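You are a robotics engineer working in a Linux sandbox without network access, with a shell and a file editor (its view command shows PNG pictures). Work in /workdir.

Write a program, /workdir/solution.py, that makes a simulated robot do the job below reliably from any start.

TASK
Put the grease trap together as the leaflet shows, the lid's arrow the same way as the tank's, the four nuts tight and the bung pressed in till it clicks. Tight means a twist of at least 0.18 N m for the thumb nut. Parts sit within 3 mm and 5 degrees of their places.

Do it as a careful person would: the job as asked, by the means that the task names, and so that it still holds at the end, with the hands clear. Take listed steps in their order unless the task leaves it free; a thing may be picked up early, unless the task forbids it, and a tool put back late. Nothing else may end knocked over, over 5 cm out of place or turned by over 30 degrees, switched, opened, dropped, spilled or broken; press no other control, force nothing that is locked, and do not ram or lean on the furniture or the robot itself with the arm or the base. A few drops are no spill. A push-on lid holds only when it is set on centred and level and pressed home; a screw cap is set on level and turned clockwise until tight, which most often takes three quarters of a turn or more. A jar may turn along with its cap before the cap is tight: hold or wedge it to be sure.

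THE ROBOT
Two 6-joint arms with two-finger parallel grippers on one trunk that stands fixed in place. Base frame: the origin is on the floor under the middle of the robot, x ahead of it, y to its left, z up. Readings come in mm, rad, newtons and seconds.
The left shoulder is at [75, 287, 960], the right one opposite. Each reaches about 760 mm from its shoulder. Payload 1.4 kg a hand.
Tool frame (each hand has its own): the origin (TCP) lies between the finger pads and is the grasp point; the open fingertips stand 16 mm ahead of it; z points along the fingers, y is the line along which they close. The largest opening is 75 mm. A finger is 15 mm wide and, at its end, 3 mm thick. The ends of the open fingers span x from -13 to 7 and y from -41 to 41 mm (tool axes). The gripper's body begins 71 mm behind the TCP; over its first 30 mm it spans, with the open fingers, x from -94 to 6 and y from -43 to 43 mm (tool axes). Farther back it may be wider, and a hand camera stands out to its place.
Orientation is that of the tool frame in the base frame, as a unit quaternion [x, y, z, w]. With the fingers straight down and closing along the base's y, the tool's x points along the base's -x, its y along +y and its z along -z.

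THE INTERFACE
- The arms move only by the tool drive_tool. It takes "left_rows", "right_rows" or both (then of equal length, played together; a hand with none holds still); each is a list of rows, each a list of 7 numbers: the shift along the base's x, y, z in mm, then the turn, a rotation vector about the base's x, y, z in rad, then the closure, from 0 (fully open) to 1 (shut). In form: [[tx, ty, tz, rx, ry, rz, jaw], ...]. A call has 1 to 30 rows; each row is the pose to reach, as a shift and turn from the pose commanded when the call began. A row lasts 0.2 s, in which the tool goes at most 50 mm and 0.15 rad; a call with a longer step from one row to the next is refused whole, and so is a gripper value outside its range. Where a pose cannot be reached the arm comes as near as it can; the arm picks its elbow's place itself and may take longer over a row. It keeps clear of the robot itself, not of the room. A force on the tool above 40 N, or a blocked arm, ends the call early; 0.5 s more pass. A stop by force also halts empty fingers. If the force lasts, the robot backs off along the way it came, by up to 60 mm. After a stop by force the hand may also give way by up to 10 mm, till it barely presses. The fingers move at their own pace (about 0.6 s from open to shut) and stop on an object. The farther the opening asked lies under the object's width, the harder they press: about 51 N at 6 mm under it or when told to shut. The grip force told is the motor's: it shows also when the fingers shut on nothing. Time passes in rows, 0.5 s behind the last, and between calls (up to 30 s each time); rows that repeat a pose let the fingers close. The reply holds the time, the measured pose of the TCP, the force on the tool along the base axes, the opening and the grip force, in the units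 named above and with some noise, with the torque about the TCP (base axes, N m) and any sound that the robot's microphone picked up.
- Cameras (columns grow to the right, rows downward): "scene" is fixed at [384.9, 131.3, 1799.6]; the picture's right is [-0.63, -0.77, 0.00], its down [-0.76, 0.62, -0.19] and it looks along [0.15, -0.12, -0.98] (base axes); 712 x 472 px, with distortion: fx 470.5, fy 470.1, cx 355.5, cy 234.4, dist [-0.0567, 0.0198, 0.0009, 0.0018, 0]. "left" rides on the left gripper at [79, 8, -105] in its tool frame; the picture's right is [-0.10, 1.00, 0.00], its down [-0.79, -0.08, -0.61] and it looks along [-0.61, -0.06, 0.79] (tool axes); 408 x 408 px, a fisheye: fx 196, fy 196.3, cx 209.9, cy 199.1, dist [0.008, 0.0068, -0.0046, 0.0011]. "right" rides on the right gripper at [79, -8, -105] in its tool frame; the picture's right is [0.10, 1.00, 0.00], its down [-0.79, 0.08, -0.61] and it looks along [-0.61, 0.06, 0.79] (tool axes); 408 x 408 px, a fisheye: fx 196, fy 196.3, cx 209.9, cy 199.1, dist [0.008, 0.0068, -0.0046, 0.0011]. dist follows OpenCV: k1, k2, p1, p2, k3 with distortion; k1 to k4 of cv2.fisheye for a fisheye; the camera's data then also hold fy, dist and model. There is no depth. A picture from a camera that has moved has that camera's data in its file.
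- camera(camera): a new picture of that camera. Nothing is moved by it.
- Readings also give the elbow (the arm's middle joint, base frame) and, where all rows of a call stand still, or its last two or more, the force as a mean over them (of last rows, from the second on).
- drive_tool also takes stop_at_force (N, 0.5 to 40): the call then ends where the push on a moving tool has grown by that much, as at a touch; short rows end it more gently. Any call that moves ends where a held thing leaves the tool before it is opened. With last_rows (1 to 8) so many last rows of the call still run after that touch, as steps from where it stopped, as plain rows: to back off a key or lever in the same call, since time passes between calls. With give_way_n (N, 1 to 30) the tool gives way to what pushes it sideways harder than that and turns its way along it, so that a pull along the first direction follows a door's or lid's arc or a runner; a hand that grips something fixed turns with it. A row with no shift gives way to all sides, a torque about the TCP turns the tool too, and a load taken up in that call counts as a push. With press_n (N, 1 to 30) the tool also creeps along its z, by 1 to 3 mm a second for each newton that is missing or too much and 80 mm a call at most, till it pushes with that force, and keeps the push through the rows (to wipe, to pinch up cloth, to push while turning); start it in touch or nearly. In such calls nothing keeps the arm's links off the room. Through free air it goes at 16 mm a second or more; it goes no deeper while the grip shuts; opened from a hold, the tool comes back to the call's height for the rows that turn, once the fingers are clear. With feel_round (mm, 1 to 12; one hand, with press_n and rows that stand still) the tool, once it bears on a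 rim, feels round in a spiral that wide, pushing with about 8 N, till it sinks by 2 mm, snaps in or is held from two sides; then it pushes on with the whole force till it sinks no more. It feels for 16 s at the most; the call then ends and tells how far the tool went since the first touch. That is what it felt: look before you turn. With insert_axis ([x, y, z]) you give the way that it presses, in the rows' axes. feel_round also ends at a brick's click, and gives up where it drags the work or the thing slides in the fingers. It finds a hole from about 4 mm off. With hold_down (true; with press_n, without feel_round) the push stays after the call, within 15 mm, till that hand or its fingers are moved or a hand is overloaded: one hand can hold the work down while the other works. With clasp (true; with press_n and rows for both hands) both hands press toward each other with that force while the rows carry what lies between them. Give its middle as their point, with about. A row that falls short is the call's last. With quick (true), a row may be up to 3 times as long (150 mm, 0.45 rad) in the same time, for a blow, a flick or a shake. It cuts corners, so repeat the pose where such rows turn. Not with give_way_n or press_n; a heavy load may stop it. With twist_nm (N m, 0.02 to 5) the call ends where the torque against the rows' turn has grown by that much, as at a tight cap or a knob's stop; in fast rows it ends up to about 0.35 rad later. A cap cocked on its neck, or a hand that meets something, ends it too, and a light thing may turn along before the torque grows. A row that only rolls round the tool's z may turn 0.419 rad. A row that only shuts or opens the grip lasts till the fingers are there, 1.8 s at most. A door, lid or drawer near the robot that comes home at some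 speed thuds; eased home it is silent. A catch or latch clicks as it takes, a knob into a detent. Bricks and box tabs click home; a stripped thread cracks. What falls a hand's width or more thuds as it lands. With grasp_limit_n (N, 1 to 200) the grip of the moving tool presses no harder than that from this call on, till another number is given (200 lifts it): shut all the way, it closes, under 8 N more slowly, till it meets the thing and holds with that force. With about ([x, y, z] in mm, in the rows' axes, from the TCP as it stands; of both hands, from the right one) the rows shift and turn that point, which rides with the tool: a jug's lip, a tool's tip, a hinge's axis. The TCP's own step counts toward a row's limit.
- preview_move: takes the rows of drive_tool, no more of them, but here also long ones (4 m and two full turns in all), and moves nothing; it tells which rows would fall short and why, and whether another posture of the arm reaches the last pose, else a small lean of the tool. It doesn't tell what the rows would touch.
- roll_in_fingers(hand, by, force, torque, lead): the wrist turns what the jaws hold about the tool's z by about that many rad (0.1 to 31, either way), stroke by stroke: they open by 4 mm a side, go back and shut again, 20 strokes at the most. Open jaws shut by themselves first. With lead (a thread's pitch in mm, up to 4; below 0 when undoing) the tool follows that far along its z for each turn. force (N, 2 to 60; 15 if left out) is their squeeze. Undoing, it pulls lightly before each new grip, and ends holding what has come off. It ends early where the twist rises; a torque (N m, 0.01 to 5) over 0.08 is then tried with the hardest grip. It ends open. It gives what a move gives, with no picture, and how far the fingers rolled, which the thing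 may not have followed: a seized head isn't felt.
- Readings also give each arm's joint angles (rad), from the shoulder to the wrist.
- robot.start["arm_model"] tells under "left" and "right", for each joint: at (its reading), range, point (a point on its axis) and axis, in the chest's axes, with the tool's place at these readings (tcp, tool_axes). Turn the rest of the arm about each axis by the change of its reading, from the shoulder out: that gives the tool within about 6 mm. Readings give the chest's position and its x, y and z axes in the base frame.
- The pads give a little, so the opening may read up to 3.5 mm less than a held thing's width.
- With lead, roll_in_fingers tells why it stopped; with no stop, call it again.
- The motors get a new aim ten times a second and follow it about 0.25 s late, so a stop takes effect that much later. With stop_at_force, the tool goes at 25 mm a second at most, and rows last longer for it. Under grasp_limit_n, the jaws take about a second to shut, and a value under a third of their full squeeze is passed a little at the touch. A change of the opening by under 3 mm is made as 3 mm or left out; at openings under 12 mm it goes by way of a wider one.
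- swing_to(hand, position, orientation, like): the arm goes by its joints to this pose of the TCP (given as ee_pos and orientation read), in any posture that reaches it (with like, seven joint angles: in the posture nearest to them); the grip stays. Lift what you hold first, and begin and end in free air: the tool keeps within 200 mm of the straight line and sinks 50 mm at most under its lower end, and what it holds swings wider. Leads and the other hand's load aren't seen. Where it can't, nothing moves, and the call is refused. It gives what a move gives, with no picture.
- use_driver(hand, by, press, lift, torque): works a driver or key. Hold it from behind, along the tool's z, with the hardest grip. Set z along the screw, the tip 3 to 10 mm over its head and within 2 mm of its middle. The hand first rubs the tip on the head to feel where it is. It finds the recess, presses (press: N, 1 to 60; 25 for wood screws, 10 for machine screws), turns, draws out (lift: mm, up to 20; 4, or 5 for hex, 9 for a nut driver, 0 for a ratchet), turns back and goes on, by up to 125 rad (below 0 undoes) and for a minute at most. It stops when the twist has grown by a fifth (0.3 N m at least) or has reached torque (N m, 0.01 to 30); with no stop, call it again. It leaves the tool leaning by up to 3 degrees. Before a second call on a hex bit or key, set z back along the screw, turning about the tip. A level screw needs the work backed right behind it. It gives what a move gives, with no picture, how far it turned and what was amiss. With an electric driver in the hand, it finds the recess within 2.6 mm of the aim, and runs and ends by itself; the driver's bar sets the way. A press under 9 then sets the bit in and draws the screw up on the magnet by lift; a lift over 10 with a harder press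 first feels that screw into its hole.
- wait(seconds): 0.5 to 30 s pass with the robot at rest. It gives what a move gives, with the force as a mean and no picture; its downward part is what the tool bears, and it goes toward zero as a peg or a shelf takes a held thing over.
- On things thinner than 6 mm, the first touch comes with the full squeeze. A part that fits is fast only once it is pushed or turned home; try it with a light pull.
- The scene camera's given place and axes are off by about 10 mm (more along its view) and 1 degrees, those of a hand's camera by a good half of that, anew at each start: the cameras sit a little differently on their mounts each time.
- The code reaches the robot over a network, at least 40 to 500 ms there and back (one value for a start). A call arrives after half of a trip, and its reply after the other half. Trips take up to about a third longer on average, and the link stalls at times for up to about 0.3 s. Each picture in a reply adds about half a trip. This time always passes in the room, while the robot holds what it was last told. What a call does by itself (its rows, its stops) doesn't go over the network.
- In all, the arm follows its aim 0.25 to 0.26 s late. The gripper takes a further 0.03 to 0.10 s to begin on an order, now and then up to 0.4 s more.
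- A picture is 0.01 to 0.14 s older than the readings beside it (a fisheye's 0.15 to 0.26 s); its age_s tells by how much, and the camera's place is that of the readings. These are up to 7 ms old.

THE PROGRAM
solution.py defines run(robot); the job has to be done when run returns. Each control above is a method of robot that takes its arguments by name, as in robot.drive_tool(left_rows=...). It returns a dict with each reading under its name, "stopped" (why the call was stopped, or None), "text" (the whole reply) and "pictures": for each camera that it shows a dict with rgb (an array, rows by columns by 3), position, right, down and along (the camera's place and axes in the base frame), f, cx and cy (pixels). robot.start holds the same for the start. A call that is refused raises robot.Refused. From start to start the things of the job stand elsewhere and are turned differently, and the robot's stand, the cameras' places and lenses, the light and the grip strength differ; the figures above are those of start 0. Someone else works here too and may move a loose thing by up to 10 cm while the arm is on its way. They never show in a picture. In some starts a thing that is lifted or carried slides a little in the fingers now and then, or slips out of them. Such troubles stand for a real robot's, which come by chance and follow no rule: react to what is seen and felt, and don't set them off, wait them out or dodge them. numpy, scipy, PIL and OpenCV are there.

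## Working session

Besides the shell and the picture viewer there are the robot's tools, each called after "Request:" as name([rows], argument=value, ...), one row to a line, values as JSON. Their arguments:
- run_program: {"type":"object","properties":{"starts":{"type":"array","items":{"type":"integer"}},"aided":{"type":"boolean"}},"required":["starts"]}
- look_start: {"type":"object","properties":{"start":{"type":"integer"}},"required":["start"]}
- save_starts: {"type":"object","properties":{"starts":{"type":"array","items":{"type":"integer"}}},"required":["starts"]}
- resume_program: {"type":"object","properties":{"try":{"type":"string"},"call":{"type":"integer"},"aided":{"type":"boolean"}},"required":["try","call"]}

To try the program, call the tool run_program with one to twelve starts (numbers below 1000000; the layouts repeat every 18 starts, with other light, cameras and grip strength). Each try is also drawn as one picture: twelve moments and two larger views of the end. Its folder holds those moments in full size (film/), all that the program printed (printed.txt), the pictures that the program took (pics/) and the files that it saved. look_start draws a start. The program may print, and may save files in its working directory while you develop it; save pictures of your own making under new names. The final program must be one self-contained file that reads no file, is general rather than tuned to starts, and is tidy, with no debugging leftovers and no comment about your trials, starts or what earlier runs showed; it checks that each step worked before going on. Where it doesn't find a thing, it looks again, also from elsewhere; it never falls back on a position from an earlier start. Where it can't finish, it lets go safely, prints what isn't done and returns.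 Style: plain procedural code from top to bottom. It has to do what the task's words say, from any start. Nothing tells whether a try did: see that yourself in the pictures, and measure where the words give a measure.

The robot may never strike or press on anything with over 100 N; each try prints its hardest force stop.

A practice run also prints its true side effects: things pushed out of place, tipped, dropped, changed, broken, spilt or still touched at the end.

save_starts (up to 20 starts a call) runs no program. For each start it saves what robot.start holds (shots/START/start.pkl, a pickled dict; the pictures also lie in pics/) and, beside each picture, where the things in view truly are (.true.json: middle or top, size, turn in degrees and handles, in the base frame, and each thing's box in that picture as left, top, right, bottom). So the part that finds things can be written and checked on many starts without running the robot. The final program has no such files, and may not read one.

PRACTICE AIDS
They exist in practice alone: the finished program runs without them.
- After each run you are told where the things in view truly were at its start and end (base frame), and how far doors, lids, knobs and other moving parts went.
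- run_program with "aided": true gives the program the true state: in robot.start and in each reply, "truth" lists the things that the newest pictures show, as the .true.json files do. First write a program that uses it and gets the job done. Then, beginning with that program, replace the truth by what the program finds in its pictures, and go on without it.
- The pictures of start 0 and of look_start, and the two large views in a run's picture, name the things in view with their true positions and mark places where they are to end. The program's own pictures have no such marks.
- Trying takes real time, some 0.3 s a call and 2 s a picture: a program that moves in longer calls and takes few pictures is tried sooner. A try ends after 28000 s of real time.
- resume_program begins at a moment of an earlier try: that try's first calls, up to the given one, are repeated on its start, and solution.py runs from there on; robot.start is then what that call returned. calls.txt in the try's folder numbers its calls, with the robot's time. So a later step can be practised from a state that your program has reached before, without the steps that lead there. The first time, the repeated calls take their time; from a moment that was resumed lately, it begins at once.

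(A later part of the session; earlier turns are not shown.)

```bash
cd /workdir && cat src/f_motion.py
```

```text
# ---------------------------------------------------------------- room for the hand

def solid_table(name):
    solids = SHAPES[name]["solids"]
    corners = SHAPES[name]["edges"][:, :3]
    return (np.vstack(solids), np.cumsum([0] + [len(s) for s in solids[:-1]]),
            corners.min(0) - (40, 40, 60), corners.max(0) + 60)


SOLID_TABLES = {name: solid_table(name) for name in SHAPES}
TABLE_BELOW_BOARD = 12


def obstacles(*skip):
    """The things that stand about, each with the pose that takes the base frame into its own."""
    return {name: inverse(where(name)) for name in S.parent if name not in skip and S.parent[name] not in HANDS}


def distance(points, scene):
    """How near the points come to the things of a scene or to the table; 40 stands for far."""
    nearest = min(40, points[:, 2].min() - S.table)
    for name, to_own in scene.items():
        planes, first, low, high = SOLID_TABLES[name]
        own = apply(to_own, points)
        own = own[((own > low) & (own < high)).all(1)]
        if len(own):
            depth = np.maximum.reduceat(own @ planes[:, :3].T + planes[:, 3], first, axis=1)
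            nearest = min(nearest, depth.min())
    return nearest


def fingers_at(opening):
    one = FINGER_POINTS + (0, opening / 2, 0)
    return np.vstack([one, one * (1, -1, 1)])


def hand_points(hand):
    """Points on the hand and on what it holds, in the tool's frame."""
    name = held_by(hand)
    load = [apply(local_pose(name), SHAPES[name]["edges"][::3, :3])] if name else []
    return np.vstack([fingers_at(S.opening[hand]), BODY_POINTS, *load])


def reach_margin(hand, tool):
    """Positive if the arm reaches the pose with room to spare; roughly in mm."""
    q, stretch = true_joints(hand, tool)
    q = q - S.x[SLOTS[hand, "offset"]]
    wrist = apply(tool, (-44, 0, -166.3)) - shoulder(hand)
    return min(505 - stretch, stretch - 130, 200 * (np.minimum(q - JOINT_LOW, JOINT_HIGH - q).min() - .07),
               np.hypot(wrist[0], wrist[1]) - 130)


def leaned_into_reach(hand, tool):
    """The pose itself, or else the pose leaned about the TCP as little as the arm needs."""
    across = np.cross(unit((tool[:3, 3] - shoulder(hand)) * (1, 1, 0)), UP)
    for degrees in sorted(np.arange(-60, 61, 1.5), key=abs):
        leaned = pose(tool[:3, 3], nudge(np.r_[0, 0, 0, across * degrees * DEG])[:3, :3] @ tool[:3, :3])
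        if reach_margin(hand, leaned) >= -4:
            return leaned
    raise Trouble(f"the {hand} arm does not reach {tool[:3, 3].round()}")


def raised(tool, height):
    return pose(height * UP) @ tool


# ---------------------------------------------------------------- moving

def wanted_joints(hand, tool):
    """The readings that the joints will have when the tool truly is at the pose."""
    q = true_joints(hand, tool)[0]
    return q - joint_error(hand, q - S.x[SLOTS[hand, "offset"]], S.x, 0)


def closure(opening):
    return float(np.clip(1 - opening / FULL_OPENING, 0, 1))


def drive(hand, commands, jaws=None, **options):
    """Sends one row for each commanded set of joint angles, and more where the steps are too long."""
    jaws = [S.jaw[hand]] * len(commands) if jaws is None else jaws
    steps, last, pace = [], arm_joints(hand, S.aim[hand])[0], 3 if options.get("quick") else 1
    for q, jaw in zip(commands, jaws):
        q = np.clip(q, JOINT_LOW + (.01, .01, .3, .01, .01, .01), JOINT_HIGH - .01)
        gap = between(arm_chain(hand, last)[0], arm_chain(hand, q)[0])
        size = max(np.linalg.norm(gap[:3]) / 44, np.linalg.norm(gap[3:]) / .135, abs(q - last).max() / .25)
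        count = int(size / pace) + 1
        steps += [(arm_chain(hand, last + (q - last) * k / count)[0], jaw) for k in range(1, count + 1)]
        last = q
    while steps:
        start, rows = S.aim[hand], []
        while steps and len(rows) < 30 and np.linalg.norm(between(start, steps[0][0])[3:]) < 2.8:
            aim, jaw = steps.pop(0)
            shift, turn = aim[:3, 3] - start[:3, 3], turn_vector(aim[:3, :3] @ start[:3, :3].T)
            rows.append([float(v) for v in (*shift, *turn, jaw)])
        try:
            reply = S.robot.drive_tool(**{hand + "_rows": rows}, **options)
        except S.robot.Refused as refusal:
            raise Trouble(f"a move was refused: {refusal}")
        S.aim[hand], S.jaw[hand] = aim, jaw
        take_reply(reply)
        if reply["stopped"]:
            S.aim[hand] = arm_chain(hand, S.q[hand])[0]
            raise Trouble(f"the {hand} arm was stopped: {reply['stopped']}")


def lead(hand, q, force=None, at=None):
    """How far the command must lie beyond the joints q to bear the load and push with a force (N)."""
    torque = -load_torque(hand, q)
    if force is not None:
        torque = torque + arm_jacobian(hand, q, at)[:3].T @ force / 1000
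    return torque / STIFFNESS


def line(start, end, step):
    """Poses from start (left out) to end, with steps of at most `step` mm at the fingers or the wrist."""
    shift, turn = end[:3, 3] - start[:3, 3], turn_vector(end[:3, :3] @ start[:3, :3].T)
    count = int(max(np.linalg.norm(shift), 300 * np.linalg.norm(turn)) / step) + 1
    return [pose(start[:3, 3] + shift * f, nudge(np.r_[0, 0, 0, turn * f])[:3, :3] @ start[:3, :3])
            for f in np.arange(1, count + 1) / count]


def commands_along(hand, poses, start=None):
    """Joint commands that lead each joint by its friction in the way that it is going."""
    q = S.q[hand] if start is None else start
    drag = np.clip(trailing(hand) / FRICTION, -1, 1) * (start is None)
    commands = []
    for tool in poses:
        q, before = wanted_joints(hand, tool), q
        drag = np.clip(drag + (q - before) / .003, -1, 1)
        commands.append(q + lead(hand, q) + (.9 * FRICTION - S.x[SLOTS[hand, "backlash"]]) * drag)
    return commands


def move(hand, tool, step=20, opening=None):
    """Goes straight to a pose, easing in at the end."""
    if opening is not None:
        S.jaw[hand] = closure(opening)
    poses = line(where(hand), tool, step)
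    if len(poses) > 1:
        poses[-1:] = line(poses[-2], tool, step * .55)
    drive(hand, commands_along(hand, poses))


def miss(hand, tool, point=(0, 0, 0)):
    """How far a point of the tool is from where the pose would have it: level, in height, in angle."""
    now = where(hand)
    gap = apply(tool, point) - apply(now, point)
    return np.hypot(gap[0], gap[1]), abs(gap[2]), np.linalg.norm(between(now, tool)[3:])


def correction(J, gap):
    """The error to be expected, and the joints' turns, if a gap is closed with the joints whose columns J holds."""
    thrift = np.diag(1 / np.array([.02, .012, .012, .03, .03, .03]) ** 2)
    need = np.linalg.solve(J.T @ J + thrift, J.T @ gap)
    return np.sum((J @ need - gap) ** 2) + np.sum((J * JERK) ** 2) + need @ thrift @ need, need


def settle(hand, tool, level=1., height=2., angle=.02, point=(0, 0, 0), tries=4):
    """Corrects the joints, against their friction, till a point of the tool is near enough to its aim."""
    for _ in range(tries):
        if (np.array(miss(hand, tool, point)) <= (level, height, angle)).all():
            return True
        q, now = S.q[hand], where(hand)
        trust = 1 / np.array([level, level, height, angle, angle, angle])
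        gap = np.r_[apply(tool, point) - apply(now, point), turn_vector(tool[:3, :3] @ now[:3, :3].T)] * trust
        J = arm_jacobian(hand, q, apply(now, point)) * trust[:, None]
        need = min((correction(J * used, gap) for used in JOINT_SETS), key=lambda option: option[0])[1]
        way = np.sign(need)
        lag, slack = trailing(hand), S.x[SLOTS[hand, "backlash"]] * (np.tanh(S.lag[hand] / .003) - way)
        drag = np.where(abs(need) > .001, way * np.clip(way * lag, .8 * FRICTION, 2.5 * FRICTION) + slack, .8 * lag)
        drive(hand, [q + need + lead(hand, q) + drag])
    return bool((np.array(miss(hand, tool, point)) <= (level, height, angle)).all())


def arc(hand, start, end, step):
    """Poses from start to end that swing round the arm's base."""
    centre = shoulder(hand) * (1, 1, 0)
    a, b = (heading(M[:3, 3] - centre) for M in (start, end))
    flat = [pose(R=rot_z(-angle)) @ pose(-centre) @ M for angle, M in ((a, start), (b, end))]
    rolls = [SIDE[hand] * arm_joints(hand, M)[0][5] for M in (start, end)]
    flat = [M @ pose(R=rot_z(roll)) for M, roll in zip(flat, rolls)]
    span = max(np.linalg.norm(end[:3, 3] - start[:3, 3]), 300 * np.linalg.norm(between(start, end)[3:]),
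               300 * abs(rolls[1] - rolls[0]))
    count, turn = int(span / step) + 1, between(*flat)[3:]
    return [pose(centre, rot_z(a + f * (b - a)))
            @ pose(flat[0][:3, 3] * (1 - f) + flat[1][:3, 3] * f, flat[0][:3, :3])
            @ nudge(np.r_[0, 0, 0, turn * f]) @ pose(R=rot_z(-rolls[0] * (1 - f) - rolls[1] * f))
            for f in np.arange(1, count + 1) / count]


def way_through(poses, step):
    return [M for a, b in zip(poses, poses[1:]) if np.linalg.norm(between(a, b)) > 1 for M in line(a, b, step)]


def out_from_under(hand, tool, points):
    """The pose shifted outward as far as it takes for the hand's points to rise past the robot's trunk."""
    away = unit((tool[:3, 3] - shoulder(hand)) * (1, 1, 0))
    column = np.vstack([apply(raised(tool, height), points) for height in range(0, 121, 40)])
    shift = next((s for s in range(0, 100, 5) if distance(column + s * away, {"trunk": np.eye(4)}) > 8), 0)
    return pose(shift * away) @ tool


def travel(hand, tool, opening=None, step=30):
    """Goes to a pose by the lowest way, up, across and down, that leaves room around hand and load."""
    start, scene, points = where(hand), obstacles(), hand_points(hand)
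    if opening is not None:
        points = np.vstack([points, fingers_at(opening)])
    first, last = (out_from_under(hand, M, points) for M in (start, tool))
    for rise in range(0, 261, 20):
        top = min(start[2, 3], tool[2, 3]) + rise
        a, b = (raised(M, max(top - M[2, 3], 0)) for M in (first, last))
        across = [leaned_into_reach(hand, M) for M in arc(hand, a, b, step)]
        room = [distance(apply(M, points), scene) for M in across]
        ends = [distance(apply(M, points), scene) - 3 for M in (first, last)]
        gone = [np.array([np.linalg.norm(between(end, M) * (1, 1, 1, 150, 150, 150)) for M in across])
                for end in (a, b)]
        if (room >= np.minimum(28, np.minimum(ends[0] + .4 * gone[0], ends[1] + .4 * gone[1]))).all():
            break
    else:
        raise Trouble(f"no free way for the {hand} hand")
    up, down = way_through([start, first, a], step * .7), way_through([b, last, tool], step * .7)
    poses = [leaned_into_reach(hand, M) for M in up] + across + [leaned_into_reach(hand, M) for M in down]
    if len(poses) > 1:
        poses[-1:] = line(poses[-2], poses[-1], step * .4)
    jaws = [S.jaw[hand] if opening is None or k < len(up) else closure(opening) for k in range(len(poses))]
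    drive(hand, commands_along(hand, poses), jaws)


def set_jaws(hand, opening, force=None):
    """Opens or shuts the fingers where the hand stands."""
    options = {} if force is None else {"grasp_limit_n": force}
    drive(hand, [arm_joints(hand, S.aim[hand])[0]] * 2, [closure(opening)] * 2, **options)
```

```bash
cd /workdir && cat src/h_grip.py
```

```text
# ---------------------------------------------------------------- taking and leaving

ALL_ROUND, BOTH_WAYS = np.arange(0, 360, 15) * DEG, (0, np.pi)
PAD = np.array([2., 0, 10])  # the middle of the pads' ends, in the tool's frame
HARDEST = 200
# For each thing: the opening to take it, the openings that hold it, the opening to leave it, its height above the pads.
JAWS = {"strainer": (72, (48, 60), 63, 26), "pipe": (44, (23, 30), 35, 26), "lid": (34, (12, 18), 34, 30),
        "bung": (36, (13, 19), 30, 25), **{name: (26, (1.2, 4.6), 14, 36) for name in SLOT_X},
        **{nut: (42, (23.5, 30), 42, 25) for nut in NUTS}}
JAWS_ON_HANDLE = (30, (8, 15), 24, 26)  # the strainer, taken by its handle


def grip_at(point, tilt, bearing=0.):
    """The tool's pose that has the pads' ends at a point, fingers tilted toward the bearing."""
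    return pose(point, tool_axes(bearing, tilt)) @ pose(-PAD)


def grip_above(height, tilt, bearing=0.):
    """The grip on an upright round thing that keeps the fingertips just above a height."""
    return grip_at((0, 0, height + 4.8 * np.cos(tilt) + 5.4 * np.sin(tilt)), tilt, bearing)


def backed(tool, height):
    """The tool drawn up and back, in the upright plane between its fingers."""
    ahead = unit(np.cross(tool[:3, 1], UP))
    return pose(height * (UP - ahead * np.clip(ahead @ tool[:3, 2], -.5, .5))) @ tool


def hand_room(tool, opening, scene):
    """How near the hand comes to the things of a scene; the parts that its camera cannot watch need more room."""
    fingers = fingers_at(opening)
    unseen = distance(apply(tool, np.vstack([BODY_POINTS, fingers[fingers[:, 0] < -45]])), scene)
    return min(distance(apply(tool, fingers), scene), unseen - 3, unseen / 2.5)


def room_from_above(tool, opening, scene):
    return min(hand_room(M, opening, scene) for M in (tool, backed(tool, 15), backed(tool, 36), raised(tool, 30)))


def ease(hand, tool, opening, scene, rise):
    """How well the hand gets to a pose from above; negative if it hardly does."""
    reach = min(reach_margin(hand, tool), reach_margin(hand, raised(tool, rise)) + 3)
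    if reach < -10:
        return reach - 100
    room, q = room_from_above(tool, opening, scene), true_joints(hand, tool)[0]
    return (.35 * min(reach, 22) + 3 * min(reach - 6, 0) + 4 * min(room - 4, 0) + .15 * min(room, 20)
            - 2 * abs(q[4] - np.pi / 2) - abs(q[5])
            - 15 * sum(np.linalg.norm(between(tool, M) * (1, 1, 1, 60, 60, 60)) < 14 for M in S.blocked))


def opening_for(name):
    return S.jaws[name][2 if S.parent[name] == "tank" and name != "lid" else 0]


def stop_short(name, tool, scene):
    """How far above its place a thing must be left to slide on, for the hand to keep clear of the tank."""
    heights = range(0, 40, 2) if name in ("strainer", *SLOT_X) else [0]
    return next((h for h in heights if hand_room(raised(tool, h), S.jaws[name][2], scene) > 2), heights[-1])


def leaving_ease(hand, name, tool, scene, rise):
    short = stop_short(name, tool, scene) if reach_margin(hand, tool) > -10 else 0
    return ease(hand, raised(tool, short), S.jaws[name][2], scene, rise - short) - .5 * short


def stand(name):
    """The pose of a thing if it stood quite upright."""
    return pose(where(name)[:3, 3], rot_z(heading(where(name)[:3, 0])))


def alike_turns(name):
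    """The turns about its upright axis after which a thing is as before."""
    return [pose(R=rot_z(turn)) for turn in ((0,) if name == "lid" else ALL_ROUND if name in ROUND else BOTH_WAYS)]


def choose_grip(name, styles, goal, rise):
    """Picks the hand and the style of grip that suit both where the thing is and where it is to go.

    Gives the score, the hand, and the tool's pose on the thing for taking and for leaving.
    A plate may be taken with the little lean that its rack allows."""
    scene, start, end = obstacles(name), stand(name), where("tank") @ goal
    leans = (0, -2.5, 2.5) if name in SLOT_X and S.parent[name] == "board" else (0,)
    options = []
    for hand in HANDS:
        for style, cost in styles:
            grips = [turn @ style for turn in alike_turns(name)]
            leave, k = max((leaving_ease(hand, name, end @ grip, scene, rise), k) for k, grip in enumerate(grips))
            takes = [(pose(R=rot_y(lean * DEG)) @ grip, 1.5 * abs(lean)) for lean in leans for grip in grips]
            options += [(ease(hand, start @ grip, opening_for(name), scene, 20) - extra + leave - cost, hand, grip, grips[k])
                        for grip, extra in takes]
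    plan = max(options, key=lambda option: option[0])
    log("plan", name, float(plan[0]), plan[1], "lean %.1f" % (plan[2][2, 1] / DEG), apply(plan[2], PAD), np.arccos(-plan[3][2, 2]) / DEG, "take reach/room", round(reach_margin(plan[1], start @ plan[2])), round(hand_room(start @ plan[2], opening_for(name), scene), 1), "short", stop_short(name, end @ plan[3], scene), "leave reach/room", [round(reach_margin(plan[1], raised(end @ plan[3], h))) for h in (0, rise)], round(hand_room(end @ plan[3], S.jaws[name][2], scene), 1))  #dev
    return plan


def park(hand):
    bearing = .5 * SIDE[hand]
    travel(hand, pose(shoulder(hand) + rot_z(bearing) @ (250, 0, 60), tool_axes(bearing, 0)))


def use(hand):
    """Takes the other hand out of the way and lets this one get its bearings."""
    other = HANDS[hand == "left"]
    if S.working != hand and (S.working or np.linalg.norm((where(other)[:3, 3] - where("tank")[:3, 3])[:2]) < 520):
        park(other)
    S.working = hand
    if hand not in S.oriented:
        for k, spot in enumerate([(-40 * SIDE[hand], -130, 290), (40, -60, 240)]):
            spot = apply(where("tank"), spot)
            tool = pose(spot, tool_axes(heading(spot - shoulder(hand)) - .5 * k * SIDE[hand], 25 * DEG))
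            travel(hand, leaned_into_reach(hand, tool), FULL_OPENING)
            picture = snapshot(hand)
            see_kit(picture)
            for name in ("board", *BOARD_PLACE):
                see(picture, name, least=.62)
            see_fingers(picture)
            find(picture, "tank")
        S.oriented.append(hand)


def in_fingers(hand, name):
    return S.jaw[hand] > .99 and S.jaws[name][1][0] < S.opening[hand] < S.jaws[name][1][1]


def holds_well(hand, name):
    """Whether the carried thing still lies in the fingers so that it can be brought to its place."""
    goal, rise = S.errand
    shift = np.linalg.norm(between(S.grip, inverse(local_pose(name))) * (1, 1, 1, 57, 57, 57))
    planned, now = (leaving_ease(hand, name, tool, obstacles(name), rise)
                    for tool in (where("tank") @ goal @ S.grip, tool_for(name, goal)))
    log("  holds", float(shift), float(planned), float(now))  #dev
    return shift < 4 or shift < 13 and now > planned - 12


def see_load(picture):
    """Checks that the carried thing lies in the fingers as before, and notes it if it has slid or swung."""
    name, before = held_by(picture["camera"]), S.cov.copy()
    still, pads = try_fit(picture, name)[0], inverse(local_pose(name)) @ pose(PAD)
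    lever, shift = np.hypot(*pads[:2, 3]), .7 if name in SLOT_X else 2
    loosen(name, (shift, .1, shift, .1 * DEG, (2.5 + lever / 15) * DEG, .1 * DEG), pads)
    loosen(name, (0, 0, min(7, SHAPES[name]["edges"][:, 2].max() / 5) / (1 + lever / 7), 0, 0, 0))
    slid, seen, H = try_fit(picture, name)
    log("  load", name, *["(%d %.2f %.1f %s)" % (f["count"], f["match"], f["score"], between(seen, f["pose"]) * (1, 1, 1, 57, 57, 57)) for f in (still, slid) if f])  #dev
    gain = slid["score"] - (still["score"] if still else 0) if slid and slid["match"] > .6 else 0
    if gain > 1.5 and np.linalg.norm(between(seen, slid["pose"]) * (1, 1, 1, 60, 60, 60)) > 1.5 + (name in SLOT_X):
        log("  SLID")  #dev
        absorb(picture["camera"], name, slid, seen, H)
        if not holds_well(picture["camera"], name):
            raise Trouble(f"the {name} has shifted in the fingers")
    else:
        S.cov = before


def watch(hand, *names, load=True):
    """Looks at the tank, which a touch may have shifted, at the named things, and at what the hand carries."""
    loosen("tank", (.4, .4, 0, 0, 0, .1 * DEG))
    found = look(hand, "tank", *names)
    name = held_by(hand)
    if name and not in_fingers(hand, name):
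        raise Trouble(f"the {name} has left the fingers")
    if name and load:
        see_load(S.picture)
    tell(name) if name else 0  #dev
    return found


def check_arrow(picture):
    """The lid's outline fits both ways round; its label tells which way the arrow points."""
    turned = pose(R=rot_z(np.pi))
    fits = [try_fit(picture, "lid", label)[0] for label in (LID_LABEL, placed(turned, LID_LABEL))]
    if all(fits) and fits[1]["match"] > fits[0]["match"] + .5:
        put("lid", S.parent["lid"], where("lid") @ turned)
        raise Trouble("the lid lies the other way round")


def confirm(hand, name):
    """Makes sure that a thing is where it is thought to be, before the hand closes in on it."""
    for camera in (hand, "scene"):
        picture = snapshot(camera)
        see_kit(picture)
        if name != "tank":
            see(picture, "tank", least=GOOD_MATCH)
        before = where(name)
        if name == "tank" and S.parent["lid"] == "tank" and see(picture, "lid", least=GOOD_MATCH):
            see(picture, "tank")
            return
        found = find(picture, name)
        if found is False:
            seek(hand, name)
            raise Trouble(f"the {name} was not where it was thought to be")
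        if np.linalg.norm(between(before, where(name)) * (1, 1, 1, 0, 0, 60 * (name not in ROUND))) > 20:
            raise Trouble(f"the {name} has moved")
        if name == "lid":
            check_arrow(picture)
        if found:
            return


def close_in(hand, name, grip, opening, hover):
    """Brings the open fingers round a thing, to a tool pose given in its frame."""
    use(hand)
    loosen(name, (1, 1, 0, 0, 2 * DEG * (name in SLOT_X), .5 * DEG))
    travel(hand, leaned_into_reach(hand, raised(backed(stand(name) @ grip, hover), 30)), opening)
    confirm(hand, name)
    move(hand, backed(stand(name) @ grip, hover), 10)
    confirm(hand, name)
    settle(hand, backed(stand(name) @ grip, hover), 1.5, 4)
    tell(name) if name != "tank" else 0  #dev
    move(hand, stand(name) @ grip, 8)
    get_round(hand, name, grip)


def get_round(hand, name, grip):
    """Corrects by sight the pose of the open fingers round a thing."""
    for _ in range(3):
        look(hand, "board", *sorted({"tank", name}, key=lambda other: other == name))
        log("closing in", between(stand(name) @ grip, where(hand)) * (1, 1, 1, 57, 57, 57), *rd(hand))  #dev
        if (np.array(miss(hand, stand(name) @ grip, PAD)) < (1.2, 1.8, .018)).all():
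            break
        settle(hand, stand(name) @ grip, 1, 1.5, .015, PAD)
    log("closed in", between(stand(name) @ grip, where(hand)) * (1, 1, 1, 57, 57, 57))  #dev
    if max(miss(hand, stand(name) @ grip, PAD)) > 6:
        S.blocked.append(stand(name) @ grip)
        raise Trouble(f"the fingers do not get round the {name}")


def lift_out(hand, name):
    """Lifts the thing just gripped straight up, pulling a little harder while it sticks."""
    start, foot = where(hand), where(name)[2, 3]
    for pull in (0, 1.5, 3, 5):
        poses = line(where(hand), raised(start, 26), 5)
        drive(hand, pressing(hand, poses, [pull * UP] * len(poses), [where(name)[:3, 3]] * len(poses)))
        log("lifted", float(pull), where(name)[2, 3] - foot, between(raised(start, 26), where(hand)) * (1, 1, 1, 57, 57, 57), *rd(hand))  #dev
        if where(name)[2, 3] > foot + 20:
            return True
    return False


def grasp(hand, name, grip, leave):
    """Shuts the fingers on a thing, notes how it lies between them and lifts it a little."""
    lies, support, place = inverse(where(hand)) @ stand(name) @ grip, S.parent[name], where(name)
    set_jaws(hand, 0, HARDEST)
    log("shut", *rd(hand))  #dev
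    if not in_fingers(hand, name):
        raise Trouble(f"the {name} is not in the fingers")
    lies = pose(lies[:3, 3] * (1, 0, 1), rot_y(turn_vector(lies[:3, :3])[1]))
    put(name, hand, where(hand) @ lies @ inverse(leave), np.zeros(6))
    loosen(name, (.7, .3, .7, .5 * DEG, .7 * DEG, .5 * DEG), leave @ pose(PAD))
    S.grip = leave
    if not lift_out(hand, name) or not in_fingers(hand, name):
        put(name, support, place)
        raise Trouble(f"the {name} does not come up")


def grip_anew(hand, name):
    """Stands a plate that has shifted in the fingers on an end of the tank's flange, and grips it afresh."""
    ends = [pose((x, 0, FLANGE_TOP)) for x in (-114, 114)]
    place = max(ends, key=lambda end: reach_margin(hand, where("tank") @ end @ S.grip))
    carry(hand, name, raised(place, 30))
    line_up(hand, name, raised(place, 14), 1.5, .02)
    guide(hand, name, [place])
    poses = line(where(hand), where("tank") @ place @ S.grip, 4)
    drive(hand, pressing(hand, poses, [-3 * UP] * len(poses), [where(name)[:3, 3]] * len(poses)))
    watch(hand, load=False)
    x, y, _ = apply(inverse(where("tank")), apply(where(name), (0, 0, 20)))
    put(name, "tank", where("tank") @ pose((x, y, FLANGE_TOP)), (1, 5, .3, .2 * DEG, 1.5 * DEG, 1 * DEG))
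    drive(hand, [wanted_joints(hand, where(hand))] * 4, [1, 1, closure(12), closure(12)])
    tell(name)  #dev
    try:
        get_round(hand, name, S.grip)
    finally:
        grasp(hand, name, S.grip, S.grip)


def set_back(hand, name):
    """Sets the carried thing down on the board."""
    scene = obstacles(name)
    places = [inverse(where("tank")) @ where("board") @ SPARE_PLACE[name] @ turn for turn in alike_turns(name)]
    place = max(places, key=lambda place: ease(hand, tool_for(name, place), S.jaws[name][0], scene, 25))
    travel(hand, leaned_into_reach(hand, tool_for(name, raised(place, 28))))
    look(hand, "board", "tank")
    for height in (8, -3):
        move(hand, leaned_into_reach(hand, tool_for(name, raised(place, height))), 5)
    put(name, "board", on_ground(where(name)[:3, 3], heading(where(name)[:3, 0])), (3, 3, .3, .005, .005, .03))
    let_go(hand, S.jaws[name][0], 40)


def rake_out(name):
    """Sweeps a small thing out from under the tank's flange with the shut fingers, leaned away from the wall."""
    spot = apply(inverse(where("tank")), where(name)[:3, 3])
    inward = pose(R=where("tank")[:3, :3] @ rot_z(heading(np.clip(spot[:2], -WALL, WALL) - spot[:2])))
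    scene, options = obstacles(name), []
    for hand, side, turn, tilt, lean, depth in product(HANDS, (1, -1), (60, 75, 90, 105), (-5, 10, 25, 40),
                                                       (25, 30, 35, 40), (10, 13, 17, 22)):
        axes = rot_z(side * turn * DEG) @ rot_x(-side * lean * DEG) @ tool_axes(0, tilt * DEG)
        flank = rot_z((turn - 90) * DEG)[:, 0]
        behind = np.array([depth, 3 + 22 * flank[1], 15])
        points = [(depth - 35, -28, 50), (depth, -28, 15), behind, behind - (depth + 30) * flank]
        path = [inward @ pose(np.multiply(p, (1, side, 1)), axes) @ pose(-PAD) for p in points]
        poses = [pose(where(name)[:3, 3]) @ M for M in path]
        reach = min(reach_margin(hand, M) for M in poses)
        if reach > -4:
            room = min(hand_room(M, 0, scene) for M in poses)
            options.append((min(reach, 20) / 4 + 6 * min(room - 3.5, 0) + depth - .2 * lean, hand, path))
            options[-1] += ((side, turn, tilt, lean, depth, round(reach), round(room, 1)),)  #dev
    if not options:
        raise Trouble(f"no hand gets behind the {name}")
    log("rake", spot, *[(round(o[0], 1), o[1], o[3]) for o in sorted(options, key=lambda option: -option[0])[:2]])  #dev
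    options = [o[:3] for o in options]  #dev
    _, hand, path = max(options, key=lambda option: option[0])
    use(hand)
    travel(hand, pose(where(name)[:3, 3]) @ path[0], 0)
    confirm(hand, name)
    move(hand, pose(where(name)[:3, 3]) @ path[1], 7)
    for _ in range(2):
        look(hand, "board", "tank", name)
        settle(hand, pose(where(name)[:3, 3]) @ path[1], 1, 1.5, .02, PAD)
    poses = [pose(where(name)[:3, 3]) @ M for M in path]
    tell(name)  #dev
    drive(hand, commands_along(hand, way_through(poses[1:], 5)))
    put(name, "board", on_ground(apply(where(hand), PAD) + 21 * unit((poses[3] - poses[2])[:3, 3]), 0), (4, 4, .3, .005, .005, .03))
    move(hand, leaned_into_reach(hand, raised(where(hand), 35)), 7)
    find(snapshot(hand), name)
    tell(name)  #dev


def take(name, styles, goal, rise):
    """Picks a thing up and tells with which hand.  One that is held already gets a new grip if it needs one."""
    hand, S.errand = S.parent[name], (goal, rise)
    if hand in HANDS:
        if S.setbacks % 3 and holds_well(hand, name):
            return hand
        if name in SLOT_X:
            grip_anew(hand, name)
            return hand
        set_back(hand, name)
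    score, hand, grip, leave = choose_grip(name, styles, goal, rise)
    if hand not in S.oriented:
        use(hand)
        score, hand, grip, leave = choose_grip(name, styles, goal, rise)
    if name in ("bung", *NUTS) and S.parent[name] == "board":
        if room_from_above(stand(name) @ grip, opening_for(name), obstacles("trunk", "board", "bung", *NUTS)) < 2:
            rake_out(name)
            raise Trouble(f"the {name} stood too near the tank")
    if score < -100:
        raise Trouble(f"no hand reaches both the {name} and its place")
    close_in(hand, name, grip, opening_for(name), S.jaws[name][3])
    checkpoint("round " + name)  #dev
    support = S.parent[name]
    grasp(hand, name, grip, leave)
    if support == "board":
        move(hand, leaned_into_reach(hand, backed(where(hand), 12)), 7)
        look(hand, "board", name)
        see_load(S.picture)
    tell(name)  #dev
    checkpoint("took " + name)  #dev
    return hand


def tool_for(name, place):
    """The tool's pose that has the carried thing at a place in the tank's frame."""
    return where("tank") @ place @ inverse(local_pose(name))


def off(name, place):
    """How far a thing is from a place in the tank's frame: level, in height, and in tilt."""
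    gap = between(where("tank") @ place, where(name))
    return np.hypot(gap[0], gap[1]), gap[2], np.hypot(gap[3], gap[4])


def carry(hand, name, place):
    """Carries the thing to a place in the tank's frame and makes sure that the tank is still there."""
    travel(hand, leaned_into_reach(hand, tool_for(name, place)))
    confirm(hand, "tank")


def line_up(hand, name, place, level, angle, *names, load=True):
    """Lowers the carried thing to a place and corrects it by sight."""
    watch(hand, *names, load=load)
    guide(hand, name, [place], 7)
    for _ in range(4):
        watch(hand, *names, load=load)
        aim, point = tool_for(name, place), local_pose(name)[:3, 3]
        if (np.array(miss(hand, aim, point)) <= (1.2 * level, 3.5, 1.2 * angle)).all():
            break
        settle(hand, aim, level, 3, angle, point)


def guide(hand, name, places, step=5):
    """Leads the carried thing through places in the tank's frame."""
    poses = [where(hand)]
    for place in places:
        poses += line(poses[-1], tool_for(name, place), step)
    drive(hand, commands_along(hand, poses[1:]))


def pressing(hand, poses, forces, spots):
    """Joint commands that follow the poses and push at a spot of each with a force (N)."""
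    return [q + arm_jacobian(hand, q, spot)[:3].T @ force / 1000 / STIFFNESS
            for q, force, spot in zip(commands_along(hand, poses), forces, spots)]


def jiggle(hand, name, place, spot, force, size, turn=0., rows=28):
    """Presses a spot of the carried thing down and rubs it to and fro about its place, to find a hole or a slot."""
    tool, at = tool_for(name, place), apply(where("tank") @ place, spot)
    t = np.arange(1, rows + 1)
    fade = np.minimum(1, (rows - t) / 3)
    angle = heading(where("tank")[:3, 0]) + (RANDOM.uniform(0, 7) + .27 * t) * (name not in SLOT_X)
    shifts = np.c_[np.cos(angle), np.sin(angle), 0 * t] * (size * fade * np.sin(t * np.pi / 4))[:, None]
    poses = [pose(at + shift, rot_z(yaw)) @ pose(-at) @ tool for shift, yaw in zip(shifts, turn * fade * np.sin(.6 * t))]
    ways = unit(np.diff(shifts, axis=0, prepend=0))
    drive(hand, pressing(hand, poses, force * (.3 * ways - UP), at + shifts))


def let_go(hand, opening, rise):
    """Eases off whatever push there is, opens the fingers and draws the hand up."""
    tool = where(hand)
    drive(hand, [wanted_joints(hand, tool)] * 3, [S.jaw[hand], closure(opening), closure(opening)])
    move(hand, leaned_into_reach(hand, raised(tool, rise)), 7)


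def leave_thing(hand, name, rise=35):
    """Lets go of the thing in or on the tank."""
    put(name, "tank", where(name), (.8, .8, 1.2, .7 * DEG, .7 * DEG, .7 * DEG))
    let_go(hand, S.jaws[name][2], rise)


def seated(hand, name, goal, level=2.5, height=4.5):
    """Looks whether a thing that was let go sits in its place."""
    found = watch(hand, *(["lid"] if S.parent["lid"] == "tank" and name != "lid" else []), name)[name]
    tell(name)  #dev
    log("left", found, np.array(off(name, goal)) * (1, 1, 57))  #dev
    return found is not False and (np.array(off(name, goal)) < (level, height, 4 * DEG)).all()


def check_seat(hand, name, goal, **tolerance):
    if not seated(hand, name, goal, **tolerance):
        raise Trouble(f"the {name} does not sit in its place")


def check_inside(hand, name, goal, sigma, **tolerance):
    """Looks into the tank from one side of a thing and, if that leaves doubt, from the other."""
    for shift in (-30, 100):
        put(name, "tank", where("tank") @ goal, sigma)
        spot = apply(where("tank"), (goal[0, 3] + shift * SIDE[hand], -30, 200))
        travel(hand, leaned_into_reach(hand, pose(spot, tool_axes(heading(spot - shoulder(hand)), 20 * DEG))))
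        if seated(hand, name, goal, **tolerance):
            return
    raise Trouble(f"the {name} does not sit in its place")


def recover():
    """Brings the working hand into a safe state after a step went wrong."""
    hand = S.working
    name = held_by(hand)
    if name and not in_fingers(hand, name):
        last = where(name)
        put(name, "board", on_ground(last[:3, 3], heading(last[:3, 0])))
        let_go(hand, max(S.jaws[name][2], 20), 50)
        seek(hand, name)
    elif name:
        move(hand, leaned_into_reach(hand, raised(where(hand), 20)), 7)
    elif hand:
        let_go(hand, S.opening[hand] + 12 * (S.jaw[hand] > .99), 50)
```

```bash
cd /workdir && cat src/e_filter.py src/g_survey.py
```

```text
# ---------------------------------------------------------------- what is known, and how well

class S:
    """The state of the run."""


ARM_SIGMA = {"base": np.array([13, 13, 10, .015, .015, .015]), "offset": np.full(6, .05), "gain": np.full(6, .008),
             "sag": np.array([.01, 3, 4, 8, 8, .01]) / 1000, "backlash": np.full(6, .001), "give": np.full(6, .03),
             "play": np.array([1.3, 1.2, 1.3, 2, 2.5, 2.5]) / 1000, "tool": np.array([1, 1, 2, .008, .008, .001]),
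             "mount": np.array([4, 4, 6.5, .008, .008, .008])}
MIDDLE_JOINTS = np.array([0, .6, 1.3, .7, 1.57, 0])
SLOTS = {key: slice(6 * k, 6 * k + 6) for k, key in enumerate(
    [(hand, what) for hand in HANDS for what in ARM_SIGMA] + ["scene", *SHAPES])}
GOOD_MATCH = .7
ON_SUPPORT = (2, 2, .3, .2 * DEG, .2 * DEG, 1 * DEG)


class Trouble(Exception):
    """A step did not work; the text says what went wrong."""


def reset_slot(key, sigma):
    k = SLOTS[key]
    S.x[k], S.cov[k, :], S.cov[:, k] = 0, 0, 0
    S.cov[k, k] = np.diag(np.square(sigma))


def take_reply(reply):
    """Notes the readings; the play of a joint that has moved is less well known."""
    S.reply = reply
    for hand in HANDS:
        read = pose(reply[hand + "_ee_pos"], Rotation.from_quat(reply[hand + "_orientation"]).as_matrix())
        q = np.array(reply[hand + "_joint angles"])[[0, 1, 3, 4, 5, 6]]
        tool = arm_chain(hand, q)[0]
        trust = np.array([8, 8, 8, 1200, 1200, 1200.])
        gap = np.r_[read[:3, 3] - tool[:3, 3], turn_vector(read[:3, :3] @ tool[:3, :3].T)] * trust
        J = arm_jacobian(hand, q) * trust[:, None]
        q = q + np.linalg.solve(J.T @ J + 1000. ** 2 * np.eye(6), J.T @ gap)
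        k, keep = SLOTS[hand, "play"], np.exp(-np.maximum(abs(q - S.q.get(hand, q)) - .001, 0) / .1)
        S.x[k] *= keep
        S.cov[k, :] *= keep[:, None]
        S.cov[:, k] *= keep
        S.cov[k, k] += np.diag((1 - keep ** 2) * ARM_SIGMA["play"] ** 2)
        S.q[hand], S.opening[hand] = q, reply[hand + "_opening"]
        S.read[hand] = read
        S.aim.setdefault(hand, read)
        S.lag[hand] = trailing(hand)


def held_by(hand):
    return next((name for name, parent in S.parent.items() if parent == hand), None)


def load_torque(hand, q):
    """Joint torques (N m) from the weight of what the hand carries."""
    name = held_by(hand)
    if name is None:
        return np.zeros(6)
    middle = apply(arm_chain(hand, q)[0], local_pose(name)[:3, 3])
    return -WEIGHT[name] / 1000 * arm_jacobian(hand, q, middle)[2]


def trailing(hand):
    """How far each joint trails its command, beyond what the load explains."""
    return arm_joints(hand, S.aim[hand])[0] - S.q[hand] + load_torque(hand, S.q[hand]) / STIFFNESS


def joint_error(hand, q, x, lag):
    """How far the true joint angles lie from the readings q, while the joints trail their commands by the lag."""
    offset, gain, sag, backlash, give, play = (x[SLOTS[hand, k]] for k in list(ARM_SIGMA)[1:7])
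    torque = own_weight_torque(hand, q) + load_torque(hand, q)
    return offset + gain * (q - MIDDLE_JOINTS) + sag * torque + backlash * np.tanh(lag / .003) + give * lag + play


def base_error(hand, x):
    return pose(shoulder(hand)) @ nudge(x[SLOTS[hand, "base"]]) @ pose(-shoulder(hand))


def true_joints(hand, tool):
    """The true joint angles and the arm's stretch for a true pose of the tool."""
    tool = inverse(base_error(hand, S.x)) @ tool @ inverse(nudge(S.x[SLOTS[hand, "tool"]]))
    return arm_joints(hand, tool, .26)


def local_pose(name, x=None):
    return S.base[name] @ nudge((S.x if x is None else x)[SLOTS[name]])


def where(name, x=None):
    """The true pose, in the base frame, of a thing or of a hand's tool."""
    x = S.x if x is None else x
    if name in HANDS:
        q = S.q[name] + joint_error(name, S.q[name], x, S.lag[name])
        return base_error(name, x) @ arm_chain(name, q)[0] @ nudge(x[SLOTS[name, "tool"]])
    parent = S.parent[name]
    return local_pose(name, x) if parent is None else where(parent, x) @ local_pose(name, x)


def camera_at(camera, x=None):
    x = S.x if x is None else x
    if camera == "scene":
        return S.base["scene"] @ nudge(x[SLOTS["scene"]])
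    return where(camera, x) @ S.base[camera] @ nudge(x[SLOTS[camera, "mount"]])


def put(name, parent, world_pose, sigma=ON_SUPPORT):
    """Notes that a thing now stands on, or is held by, the parent."""
    base = world_pose if parent is None else inverse(where(parent)) @ world_pose
    S.parent[name], S.base[name] = parent, base
    reset_slot(name, sigma)


def loosen(name, sigma, frame=np.eye(4)):
    """Allows that a thing has shifted since it was last seen; sigma is meant in the given frame of the thing."""
    R = frame[:3, :3]
    A = np.block([[R, np.cross(frame[:3, 3], R.T).T], [np.zeros((3, 3)), R]]) * sigma
    S.cov[SLOTS[name], SLOTS[name]] += A @ A.T


def linearise(camera, name, x):
    """The pose of a thing in a camera's frame, and how it changes with the state."""
    keys, link = ["scene"] if camera == "scene" else [(camera, what) for what in ARM_SIGMA], name
    while link is not None:
        keys += [(link, what) for what in ARM_SIGMA] if link in HANDS else [link]
        link = S.parent.get(link)
    seen = inverse(camera_at(camera, x)) @ where(name, x)
    H = np.zeros((6, len(x)))
    for i in {i for key in keys for i in range(SLOTS[key].start, SLOTS[key].stop)}:
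        shifted = x.copy()
        shifted[i] += 1e-5
        H[:, i] = between(seen, inverse(camera_at(camera, shifted)) @ where(name, shifted)) / 1e-5
    return seen, H


def absorb(camera, name, fit, seen, H, doubt=1):
    """Kalman update by one fit, which is never trusted beyond a small floor."""
    floor = np.diag(np.square([.25, .25, .25, .002, .002, .002])) * doubt ** 2
    soften = np.linalg.inv(np.eye(6) + fit["information"] @ floor)
    information, pull = soften @ fit["information"], soften @ fit["pull"]
    x = S.x
    for again in (True, False):
        gain = S.cov @ H.T @ np.linalg.inv(np.eye(6) + information @ H @ S.cov @ H.T)
        away = between(seen, fit["pose"])
        x = S.x + gain @ (information @ (away + H @ (x - S.x)) + pull)
        if not again or np.linalg.norm(away[3:]) < .02:
            break
        seen, H = linearise(camera, name, x)
    S.x, S.cov = x, S.cov - gain @ information @ H @ S.cov
    S.cov = (S.cov + S.cov.T) / 2


# ---------------------------------------------------------------- looking

def snapshot(camera):
    """A picture; if a hand's camera has crept on since the last readings, another one after a pause."""
    for _ in range(3):
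        picture = {**S.robot.camera(camera=camera)["pictures"][camera], "camera": camera}
        if camera == "scene":
            break
        mount = inverse(S.read[camera]) @ camera_pose(picture)
        crept = np.linalg.norm(between(S.mount[camera], mount) * (1, 1, 1, 200, 200, 200))
        S.mount[camera] = S.mount[camera] @ nudge(between(S.mount[camera], mount) * (.3 if crept < 2.5 else .05))
        if crept < 1.6:
            break
        log("crept", float(crept))  #dev
        take_reply(S.robot.wait(seconds=.5))
    return picture


def blockers(camera, skip):
    """The solids, in the camera's frame, of the hand and of all things but the skipped ones."""
    eye = camera_at(camera)
    solids = [planes @ inverse(where(name)) @ eye for name in S.parent if name not in (*skip, "trunk")
              for planes in SHAPES[name]["solids"]]
    if camera == "scene":
        solids += [planes @ eye for hand in HANDS for planes in arm_solids(hand, S.q[hand])]
    elif camera not in skip:
        solids += [planes @ inverse(where(camera)) @ eye for planes in gripper_solids(S.opening[camera])]
    return solids


def try_fit(picture, name, part=None, skip=()):
    """Fits a thing where it is expected, without yet believing the result."""
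    camera = picture["camera"]
    seen, H = linearise(camera, name, S.x)
    cov = H @ S.cov @ H.T + np.diag(np.square([.3, .3, .3, .002, .002, .002]))
    fit = fit_shape(picture, part or SHAPES[name], seen, cov, blockers(camera, (name, *skip)))
    return fit, seen, H


def see(picture, name, part=None, skip=(), least=.55, doubt=1):
    """Updates the state from a thing in a picture.  True if it is there, None if it could not show."""
    fit, seen, H = try_fit(picture, name, part, skip)
    if fit is None:
        return None
    if fit["match"] < least:
        return False
    absorb(picture["camera"], name, fit, seen, H, doubt)
    return True


def see_again(picture, name, **how):
    """Like see, but if a thing fits poorly, allows for more play in the arm and tries again."""
    found = see(picture, name, least=GOOD_MATCH, **how)
    if found is False:
        if picture["camera"] in HANDS:
            k = SLOTS[picture["camera"], "play"]
            S.cov[k, k] += np.diag(np.square(3 * ARM_SIGMA["play"]))
        found = see(picture, name, least=.6, **how)
    return found


def see_kit(picture):
    """Gets a camera's bearings, roughly from the board and all on it as one shape, then from the board's edges."""
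    to_board = inverse(where("board"))
    places = {name: to_board @ where(name) for name in BOARD_PLACE if S.parent[name] not in HANDS}
    see_again(picture, "board", part=kit_shape(places), skip=["board", *places], doubt=3)
    see(picture, "board", least=GOOD_MATCH)


def see_fingers(picture):
    hand = picture["camera"]
    return see(picture, hand, finger_outline(S.opening[hand]), skip=SHAPES)


def look(hand, *names):
    """Takes a picture with a hand's camera and fits the named things; tells which were found."""
    picture = snapshot(hand)
    found = {name: see_kit(picture) if name == "board" else see_again(picture, name) if name == "tank"
             else see(picture, name) for name in names}
    if held_by(hand) is None and S.opening[hand] > 35 and S.finger_looks[hand] < 6:
        S.finger_looks[hand] += bool(see_fingers(picture))
    S.picture = picture
    return found


# ---------------------------------------------------------------- finding the kit

def begin(robot):
    S.robot, S.x, S.cov = robot, np.zeros(6 * len(SLOTS)), np.zeros((6 * len(SLOTS),) * 2)
    S.q, S.lag, S.opening, S.aim, S.read, S.mount, S.parent = {}, {}, {}, {}, {}, {}, {}
    S.finger_looks, S.working, S.oriented = {hand: 0 for hand in HANDS}, None, []
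    S.first_axes, S.blocked, S.jaws = {}, [], dict(JAWS)
    take_reply(robot.start)
    S.jaw = {hand: closure(S.opening[hand]) for hand in HANDS}
    pictures = {camera: {**picture, "camera": camera} for camera, picture in robot.start["pictures"].items()}
    S.base = {"scene": camera_pose(pictures["scene"])}
    reset_slot("scene", (8, 8, 15, .015, .015, .015))
    put("trunk", None, np.eye(4), np.zeros(6))
    for hand in HANDS:
        for what, sigma in ARM_SIGMA.items():
            reset_slot((hand, what), sigma)
        S.x[SLOTS[hand, "backlash"]] = np.array([-2.3, -.9, -.4, -.4, -.5, -.5]) / 1000
        S.x[SLOTS[hand, "give"]] = -.05
        S.base[hand] = S.mount[hand] = inverse(S.aim[hand]) @ camera_pose(pictures[hand])
        see_fingers(pictures[hand])
    return pictures["scene"]


def colour_maps(picture):
    """How red, orange, yellow and blue each pixel is, from 0 to 1, whatever the light."""
    r, g, b = np.moveaxis(np.log(cv2.GaussianBlur(picture["rgb"], (0, 0), .7).astype(np.float32) + 12), 2, 0)
    warm, cool = r - g - np.median(r - g), g - b - np.median(g - b)
    maps = {RED: (warm - 1.3 * abs(cool) - .15) / .25, ORANGE: np.minimum(warm - .15, cool - .25) / .15,
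            YELLOW: (cool - 1.5 * abs(warm - .1) - .3) / .25, BLUE: np.minimum(-warm - .1, -cool - .15) / .15}
    return {colour: np.clip(m, 0, 1) for colour, m in maps.items()}


def board_guesses(picture, height):
    """Poses of the board that put the coloured parts on the picture's coloured patches, best first."""
    maps, to_camera, cell = colour_maps(picture), inverse(camera_at("scene")), 5
    x, y = np.meshgrid(np.arange(-100, 1200, cell), np.arange(-1000, 1000, cell), indexing="ij")
    spots = [(RED, nut, (0, 0, 16)) for nut in NUTS] + [
        (ORANGE, "bung", (0, 0, 16)), (YELLOW, "lid", (-40, -45, 6)), (YELLOW, "lid", (40, -45, 6)),
        (YELLOW, "weir", (0, 0, 60)), (BLUE, "baffle", (0, -35, 75)), (BLUE, "baffle", (0, 35, 75))]
    layers = []
    for colour, name, point in spots:
        spot = apply(BOARD_PLACE[name], point)
        uv = project(picture, apply(to_camera, np.stack([x, y, np.full(x.shape, height + spot[2])], -1)))
        layer = cv2.remap(cv2.dilate(maps[colour], np.ones((3, 3))), uv.astype(np.float32), None, cv2.INTER_LINEAR)
        layers.append((spot, cv2.GaussianBlur(layer, (0, 0), 1.2)))
    guesses = []
    for yaw in np.arange(0, 360, 2) * DEG:
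        total = 0
        for spot, layer in layers:
            shift = rot_z(yaw) @ spot / cell
            total = total + cv2.warpAffine(layer, np.array([[1, 0, -shift[1]], [0, 1, -shift[0]]]), layer.shape[::-1])
        k = np.argmax(total)
        guesses.append((total.flat[k], pose((x.flat[k], y.flat[k], height), rot_z(yaw))))
    best = []
    for score, M in sorted(guesses, key=lambda guess: -guess[0]):
        if all(np.linalg.norm(between(M, other) * (1, 1, 1, 0, 0, 300)) > 60 for other in best):
            best.append(M)
    return best[:3]


def find_board(picture):
    """Finds the board with its parts in a picture of the scene camera."""
    kit, sigma, fits = kit_shape(BOARD_PLACE), (12, 12, 20, .1 * DEG, .1 * DEG, 2.5 * DEG), []
    for guess in board_guesses(picture, 750):
        put("board", None, guess, sigma)
        fit = try_fit(picture, "board", kit)[0]
        fits += [(fit["score"], guess)] if fit else []
    if not fits:
        return False
    put("board", None, max(fits, key=lambda fit: fit[0])[1], sigma)
    if not see(picture, "board", kit, least=.5):
        return False
    for name, place in BOARD_PLACE.items():
        put(name, "board", where("board") @ place)
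    S.table = where("board")[2, 3] - TABLE_BELOW_BOARD
    return True



# ---------------------------------------------------------------- finding a thing that is not where it was

ROUND = ["pipe", "bung", *NUTS]


def ground(point):
    """The height of the board, or else of the table, under a point."""
    x, y, _ = apply(inverse(where("board")), point)
    on_board = abs(x) < 360 and abs(y) < 140
    return apply(where("board"), (x, y, 0 if on_board else -TABLE_BELOW_BOARD))[2]


def on_ground(point, turn):
    """The pose of a thing that stands upright on the board or the table under a point."""
    board = where("board")[:3, :3]
    return pose((*point[:2], ground(point)), board @ rot_z(turn - heading(board[:, 0])))


def edge_layer(picture, x, y, z):
    """The picture's colour gradients as they would lie on a level plane."""
    X = apply(inverse(camera_at(picture["camera"])), np.stack([x, y, np.full(x.shape, z)], -1))
    uv = project(picture, X)
    flat = cv2.remap(picture["rgb"], uv.astype(np.float32), None, cv2.INTER_LINEAR).astype(np.float32)
    inside = in_picture(picture, X, uv)[..., None]
    return [cv2.Sobel(flat, -1, *order) / 8 * inside for order in ((0, 1), (1, 0))]


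def edge_response(layer, angle, colour):
    """Where the layer has an edge that faces the given way, from 0 to 1."""
    c, s = np.cos(angle), np.sin(angle)
    across, along = c * layer[0] + s * layer[1], c * layer[1] - s * layer[0]
    e = np.maximum(-across @ colour, 0) if any(colour) else np.linalg.norm(across, axis=2)
    e = np.maximum(e - np.linalg.norm(along, axis=2), 0).astype(np.float32)
    return cv2.dilate(e * e / (e * e + 5 ** 2), np.ones((3, 3)))


def scan(picture, name, radius):
    """Upright poses round the last known place that put the thing's upper edges on edges of the picture."""
    edges = SHAPES[name]["edges"]
    edges = edges[edges[:, 8] > .9]
    edges = edges[::len(edges) // 90 + 1]
    centre, size, cell = where(name)[:3, 3], np.hypot(edges[:, 0], edges[:, 1]).max(), 2
    inner, border = int(radius / cell), int(size / cell) + 2
    x, y = centre[:2, None, None] + cell * np.mgrid[-inner - border:inner + border, -inner - border:inner + border]
    turns = heading(where(name)[:3, 0]) + (np.zeros(1) if name in ROUND else np.arange(-90 * DEG, 90 * DEG, 5 / size))
    guesses = []
    for height in {round(ground(centre + (*corner, 0))) for corner in circle(radius, sides=8)} | {round(ground(centre))}:
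        layers, responses = {z: edge_layer(picture, x, y, height + z) for z in set(edges[:, 2].round())}, {}
        best, best_turn = np.zeros((2, 2 * inner, 2 * inner))
        for turn in turns:
            total = 0
            for e in placed(pose(R=rot_z(turn)), shape([edges]))["edges"]:
                key = round(e[2]), round(heading(e[9:12]) / (15 * DEG)) % 24, tuple(e[16:19])
                if key not in responses:
                    responses[key] = edge_response(layers[key[0]], key[1] * 15 * DEG, key[2])
                i, j = border + np.rint(e[:2] / cell).astype(int)
                total = total + responses[key][i:i + 2 * inner, j:j + 2 * inner]
            best_turn[total > best], best = turn, np.maximum(best, total)
        best = cv2.GaussianBlur(best, (0, 0), .7)
        for i, j in np.argwhere((best == cv2.dilate(best, np.ones((7, 7)))) & (best > .3 * len(edges))):
            spot = (x[i + border, j + border], y[i + border, j + border], height)
            guesses.append((best[i, j], pose(spot, rot_z(best_turn[i, j]))))
    scene, points = obstacles(name, *riders(name)), edges[:, :3] * (1, 1, .7)
    guesses = [M for _, M in sorted(guesses, key=lambda guess: -guess[0])[:40] if abs(ground(M[:3, 3]) - M[2, 3]) < 4]
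    return [M for M in guesses if distance(apply(M, points), scene) > 3][:6]


def riders(name):
    return [other for other, parent in S.parent.items() if parent == name]


def search(picture, name, radius, rival=None):
    """Searches a picture for a thing round its last known place, and notes it where it fits better than the rival."""
    least, lowest = (max(GOOD_MATCH, rival["match"] + .1), rival["score"]) if rival else (GOOD_MATCH, 0)
    known, sigma, trials = (S.parent[name], S.base[name], S.x.copy(), S.cov.copy()), (3, 3, .7, .005, .005, .04), []
    for guess in [] if name in SLOT_X else scan(picture, name, radius):
        put(name, "board", guess, sigma)
        fit = try_fit(picture, name)[0]
        log("  guess", name, guess[:3, 3], heading(guess[:3, 0]) / DEG, *((fit["count"], float(fit["match"]), float(fit["score"])) if fit else ()))  #dev
        if fit and fit["match"] > least and fit["score"] > lowest and fit["count"] > 11:
            trials.append((fit["score"], guess))
        S.parent[name], S.base[name], S.x, S.cov = known[0], known[1], known[2].copy(), known[3].copy()
    if trials:
        put(name, "board", max(trials, key=lambda trial: trial[0])[1], sigma)
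        see(picture, name)
    return bool(trials)


def find(picture, name):
    """Like see, but a thing that fits poorly where it was is searched for round there."""
    fit = try_fit(picture, name)[0]
    if fit and fit["match"] < GOOD_MATCH and S.parent[name] == "board" and search(picture, name, 130, fit):
        return True
    return see(picture, name)


def seek(hand, name):
    """Looks for a thing from above, from several places, and last with the scene camera."""
    centre = where(name)[:3, 3] * (1, 1, 0) + (S.table + 270) * UP
    bearing = heading(centre - shoulder(hand))
    for shift, turn in [((-40, 0), 0), ((-60, 90), -.5), ((-60, -90), .5), ((-160, 0), 0), (None, 0)]:
        if shift is None:
            park(hand)
            picture = snapshot("scene")
        else:
            spot = centre + rot_z(bearing) @ (*shift, 0)
            outward = (spot - shoulder(hand)) * (1, 1, 0)
            spot += unit(outward) * (np.clip(np.linalg.norm(outward), 250, 560) - np.linalg.norm(outward))
            travel(hand, leaned_into_reach(hand, pose(spot, tool_axes(bearing + turn, 30 * DEG))))
            picture = snapshot(hand)
        see_kit(picture)
        if name != "tank":
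            find(picture, "tank")
        if see(picture, name, least=GOOD_MATCH - .1 * (name in SLOT_X)) or search(picture, name, 160 if shift else 300):
            return
    raise Trouble(f"the {name} is not to be seen")
```

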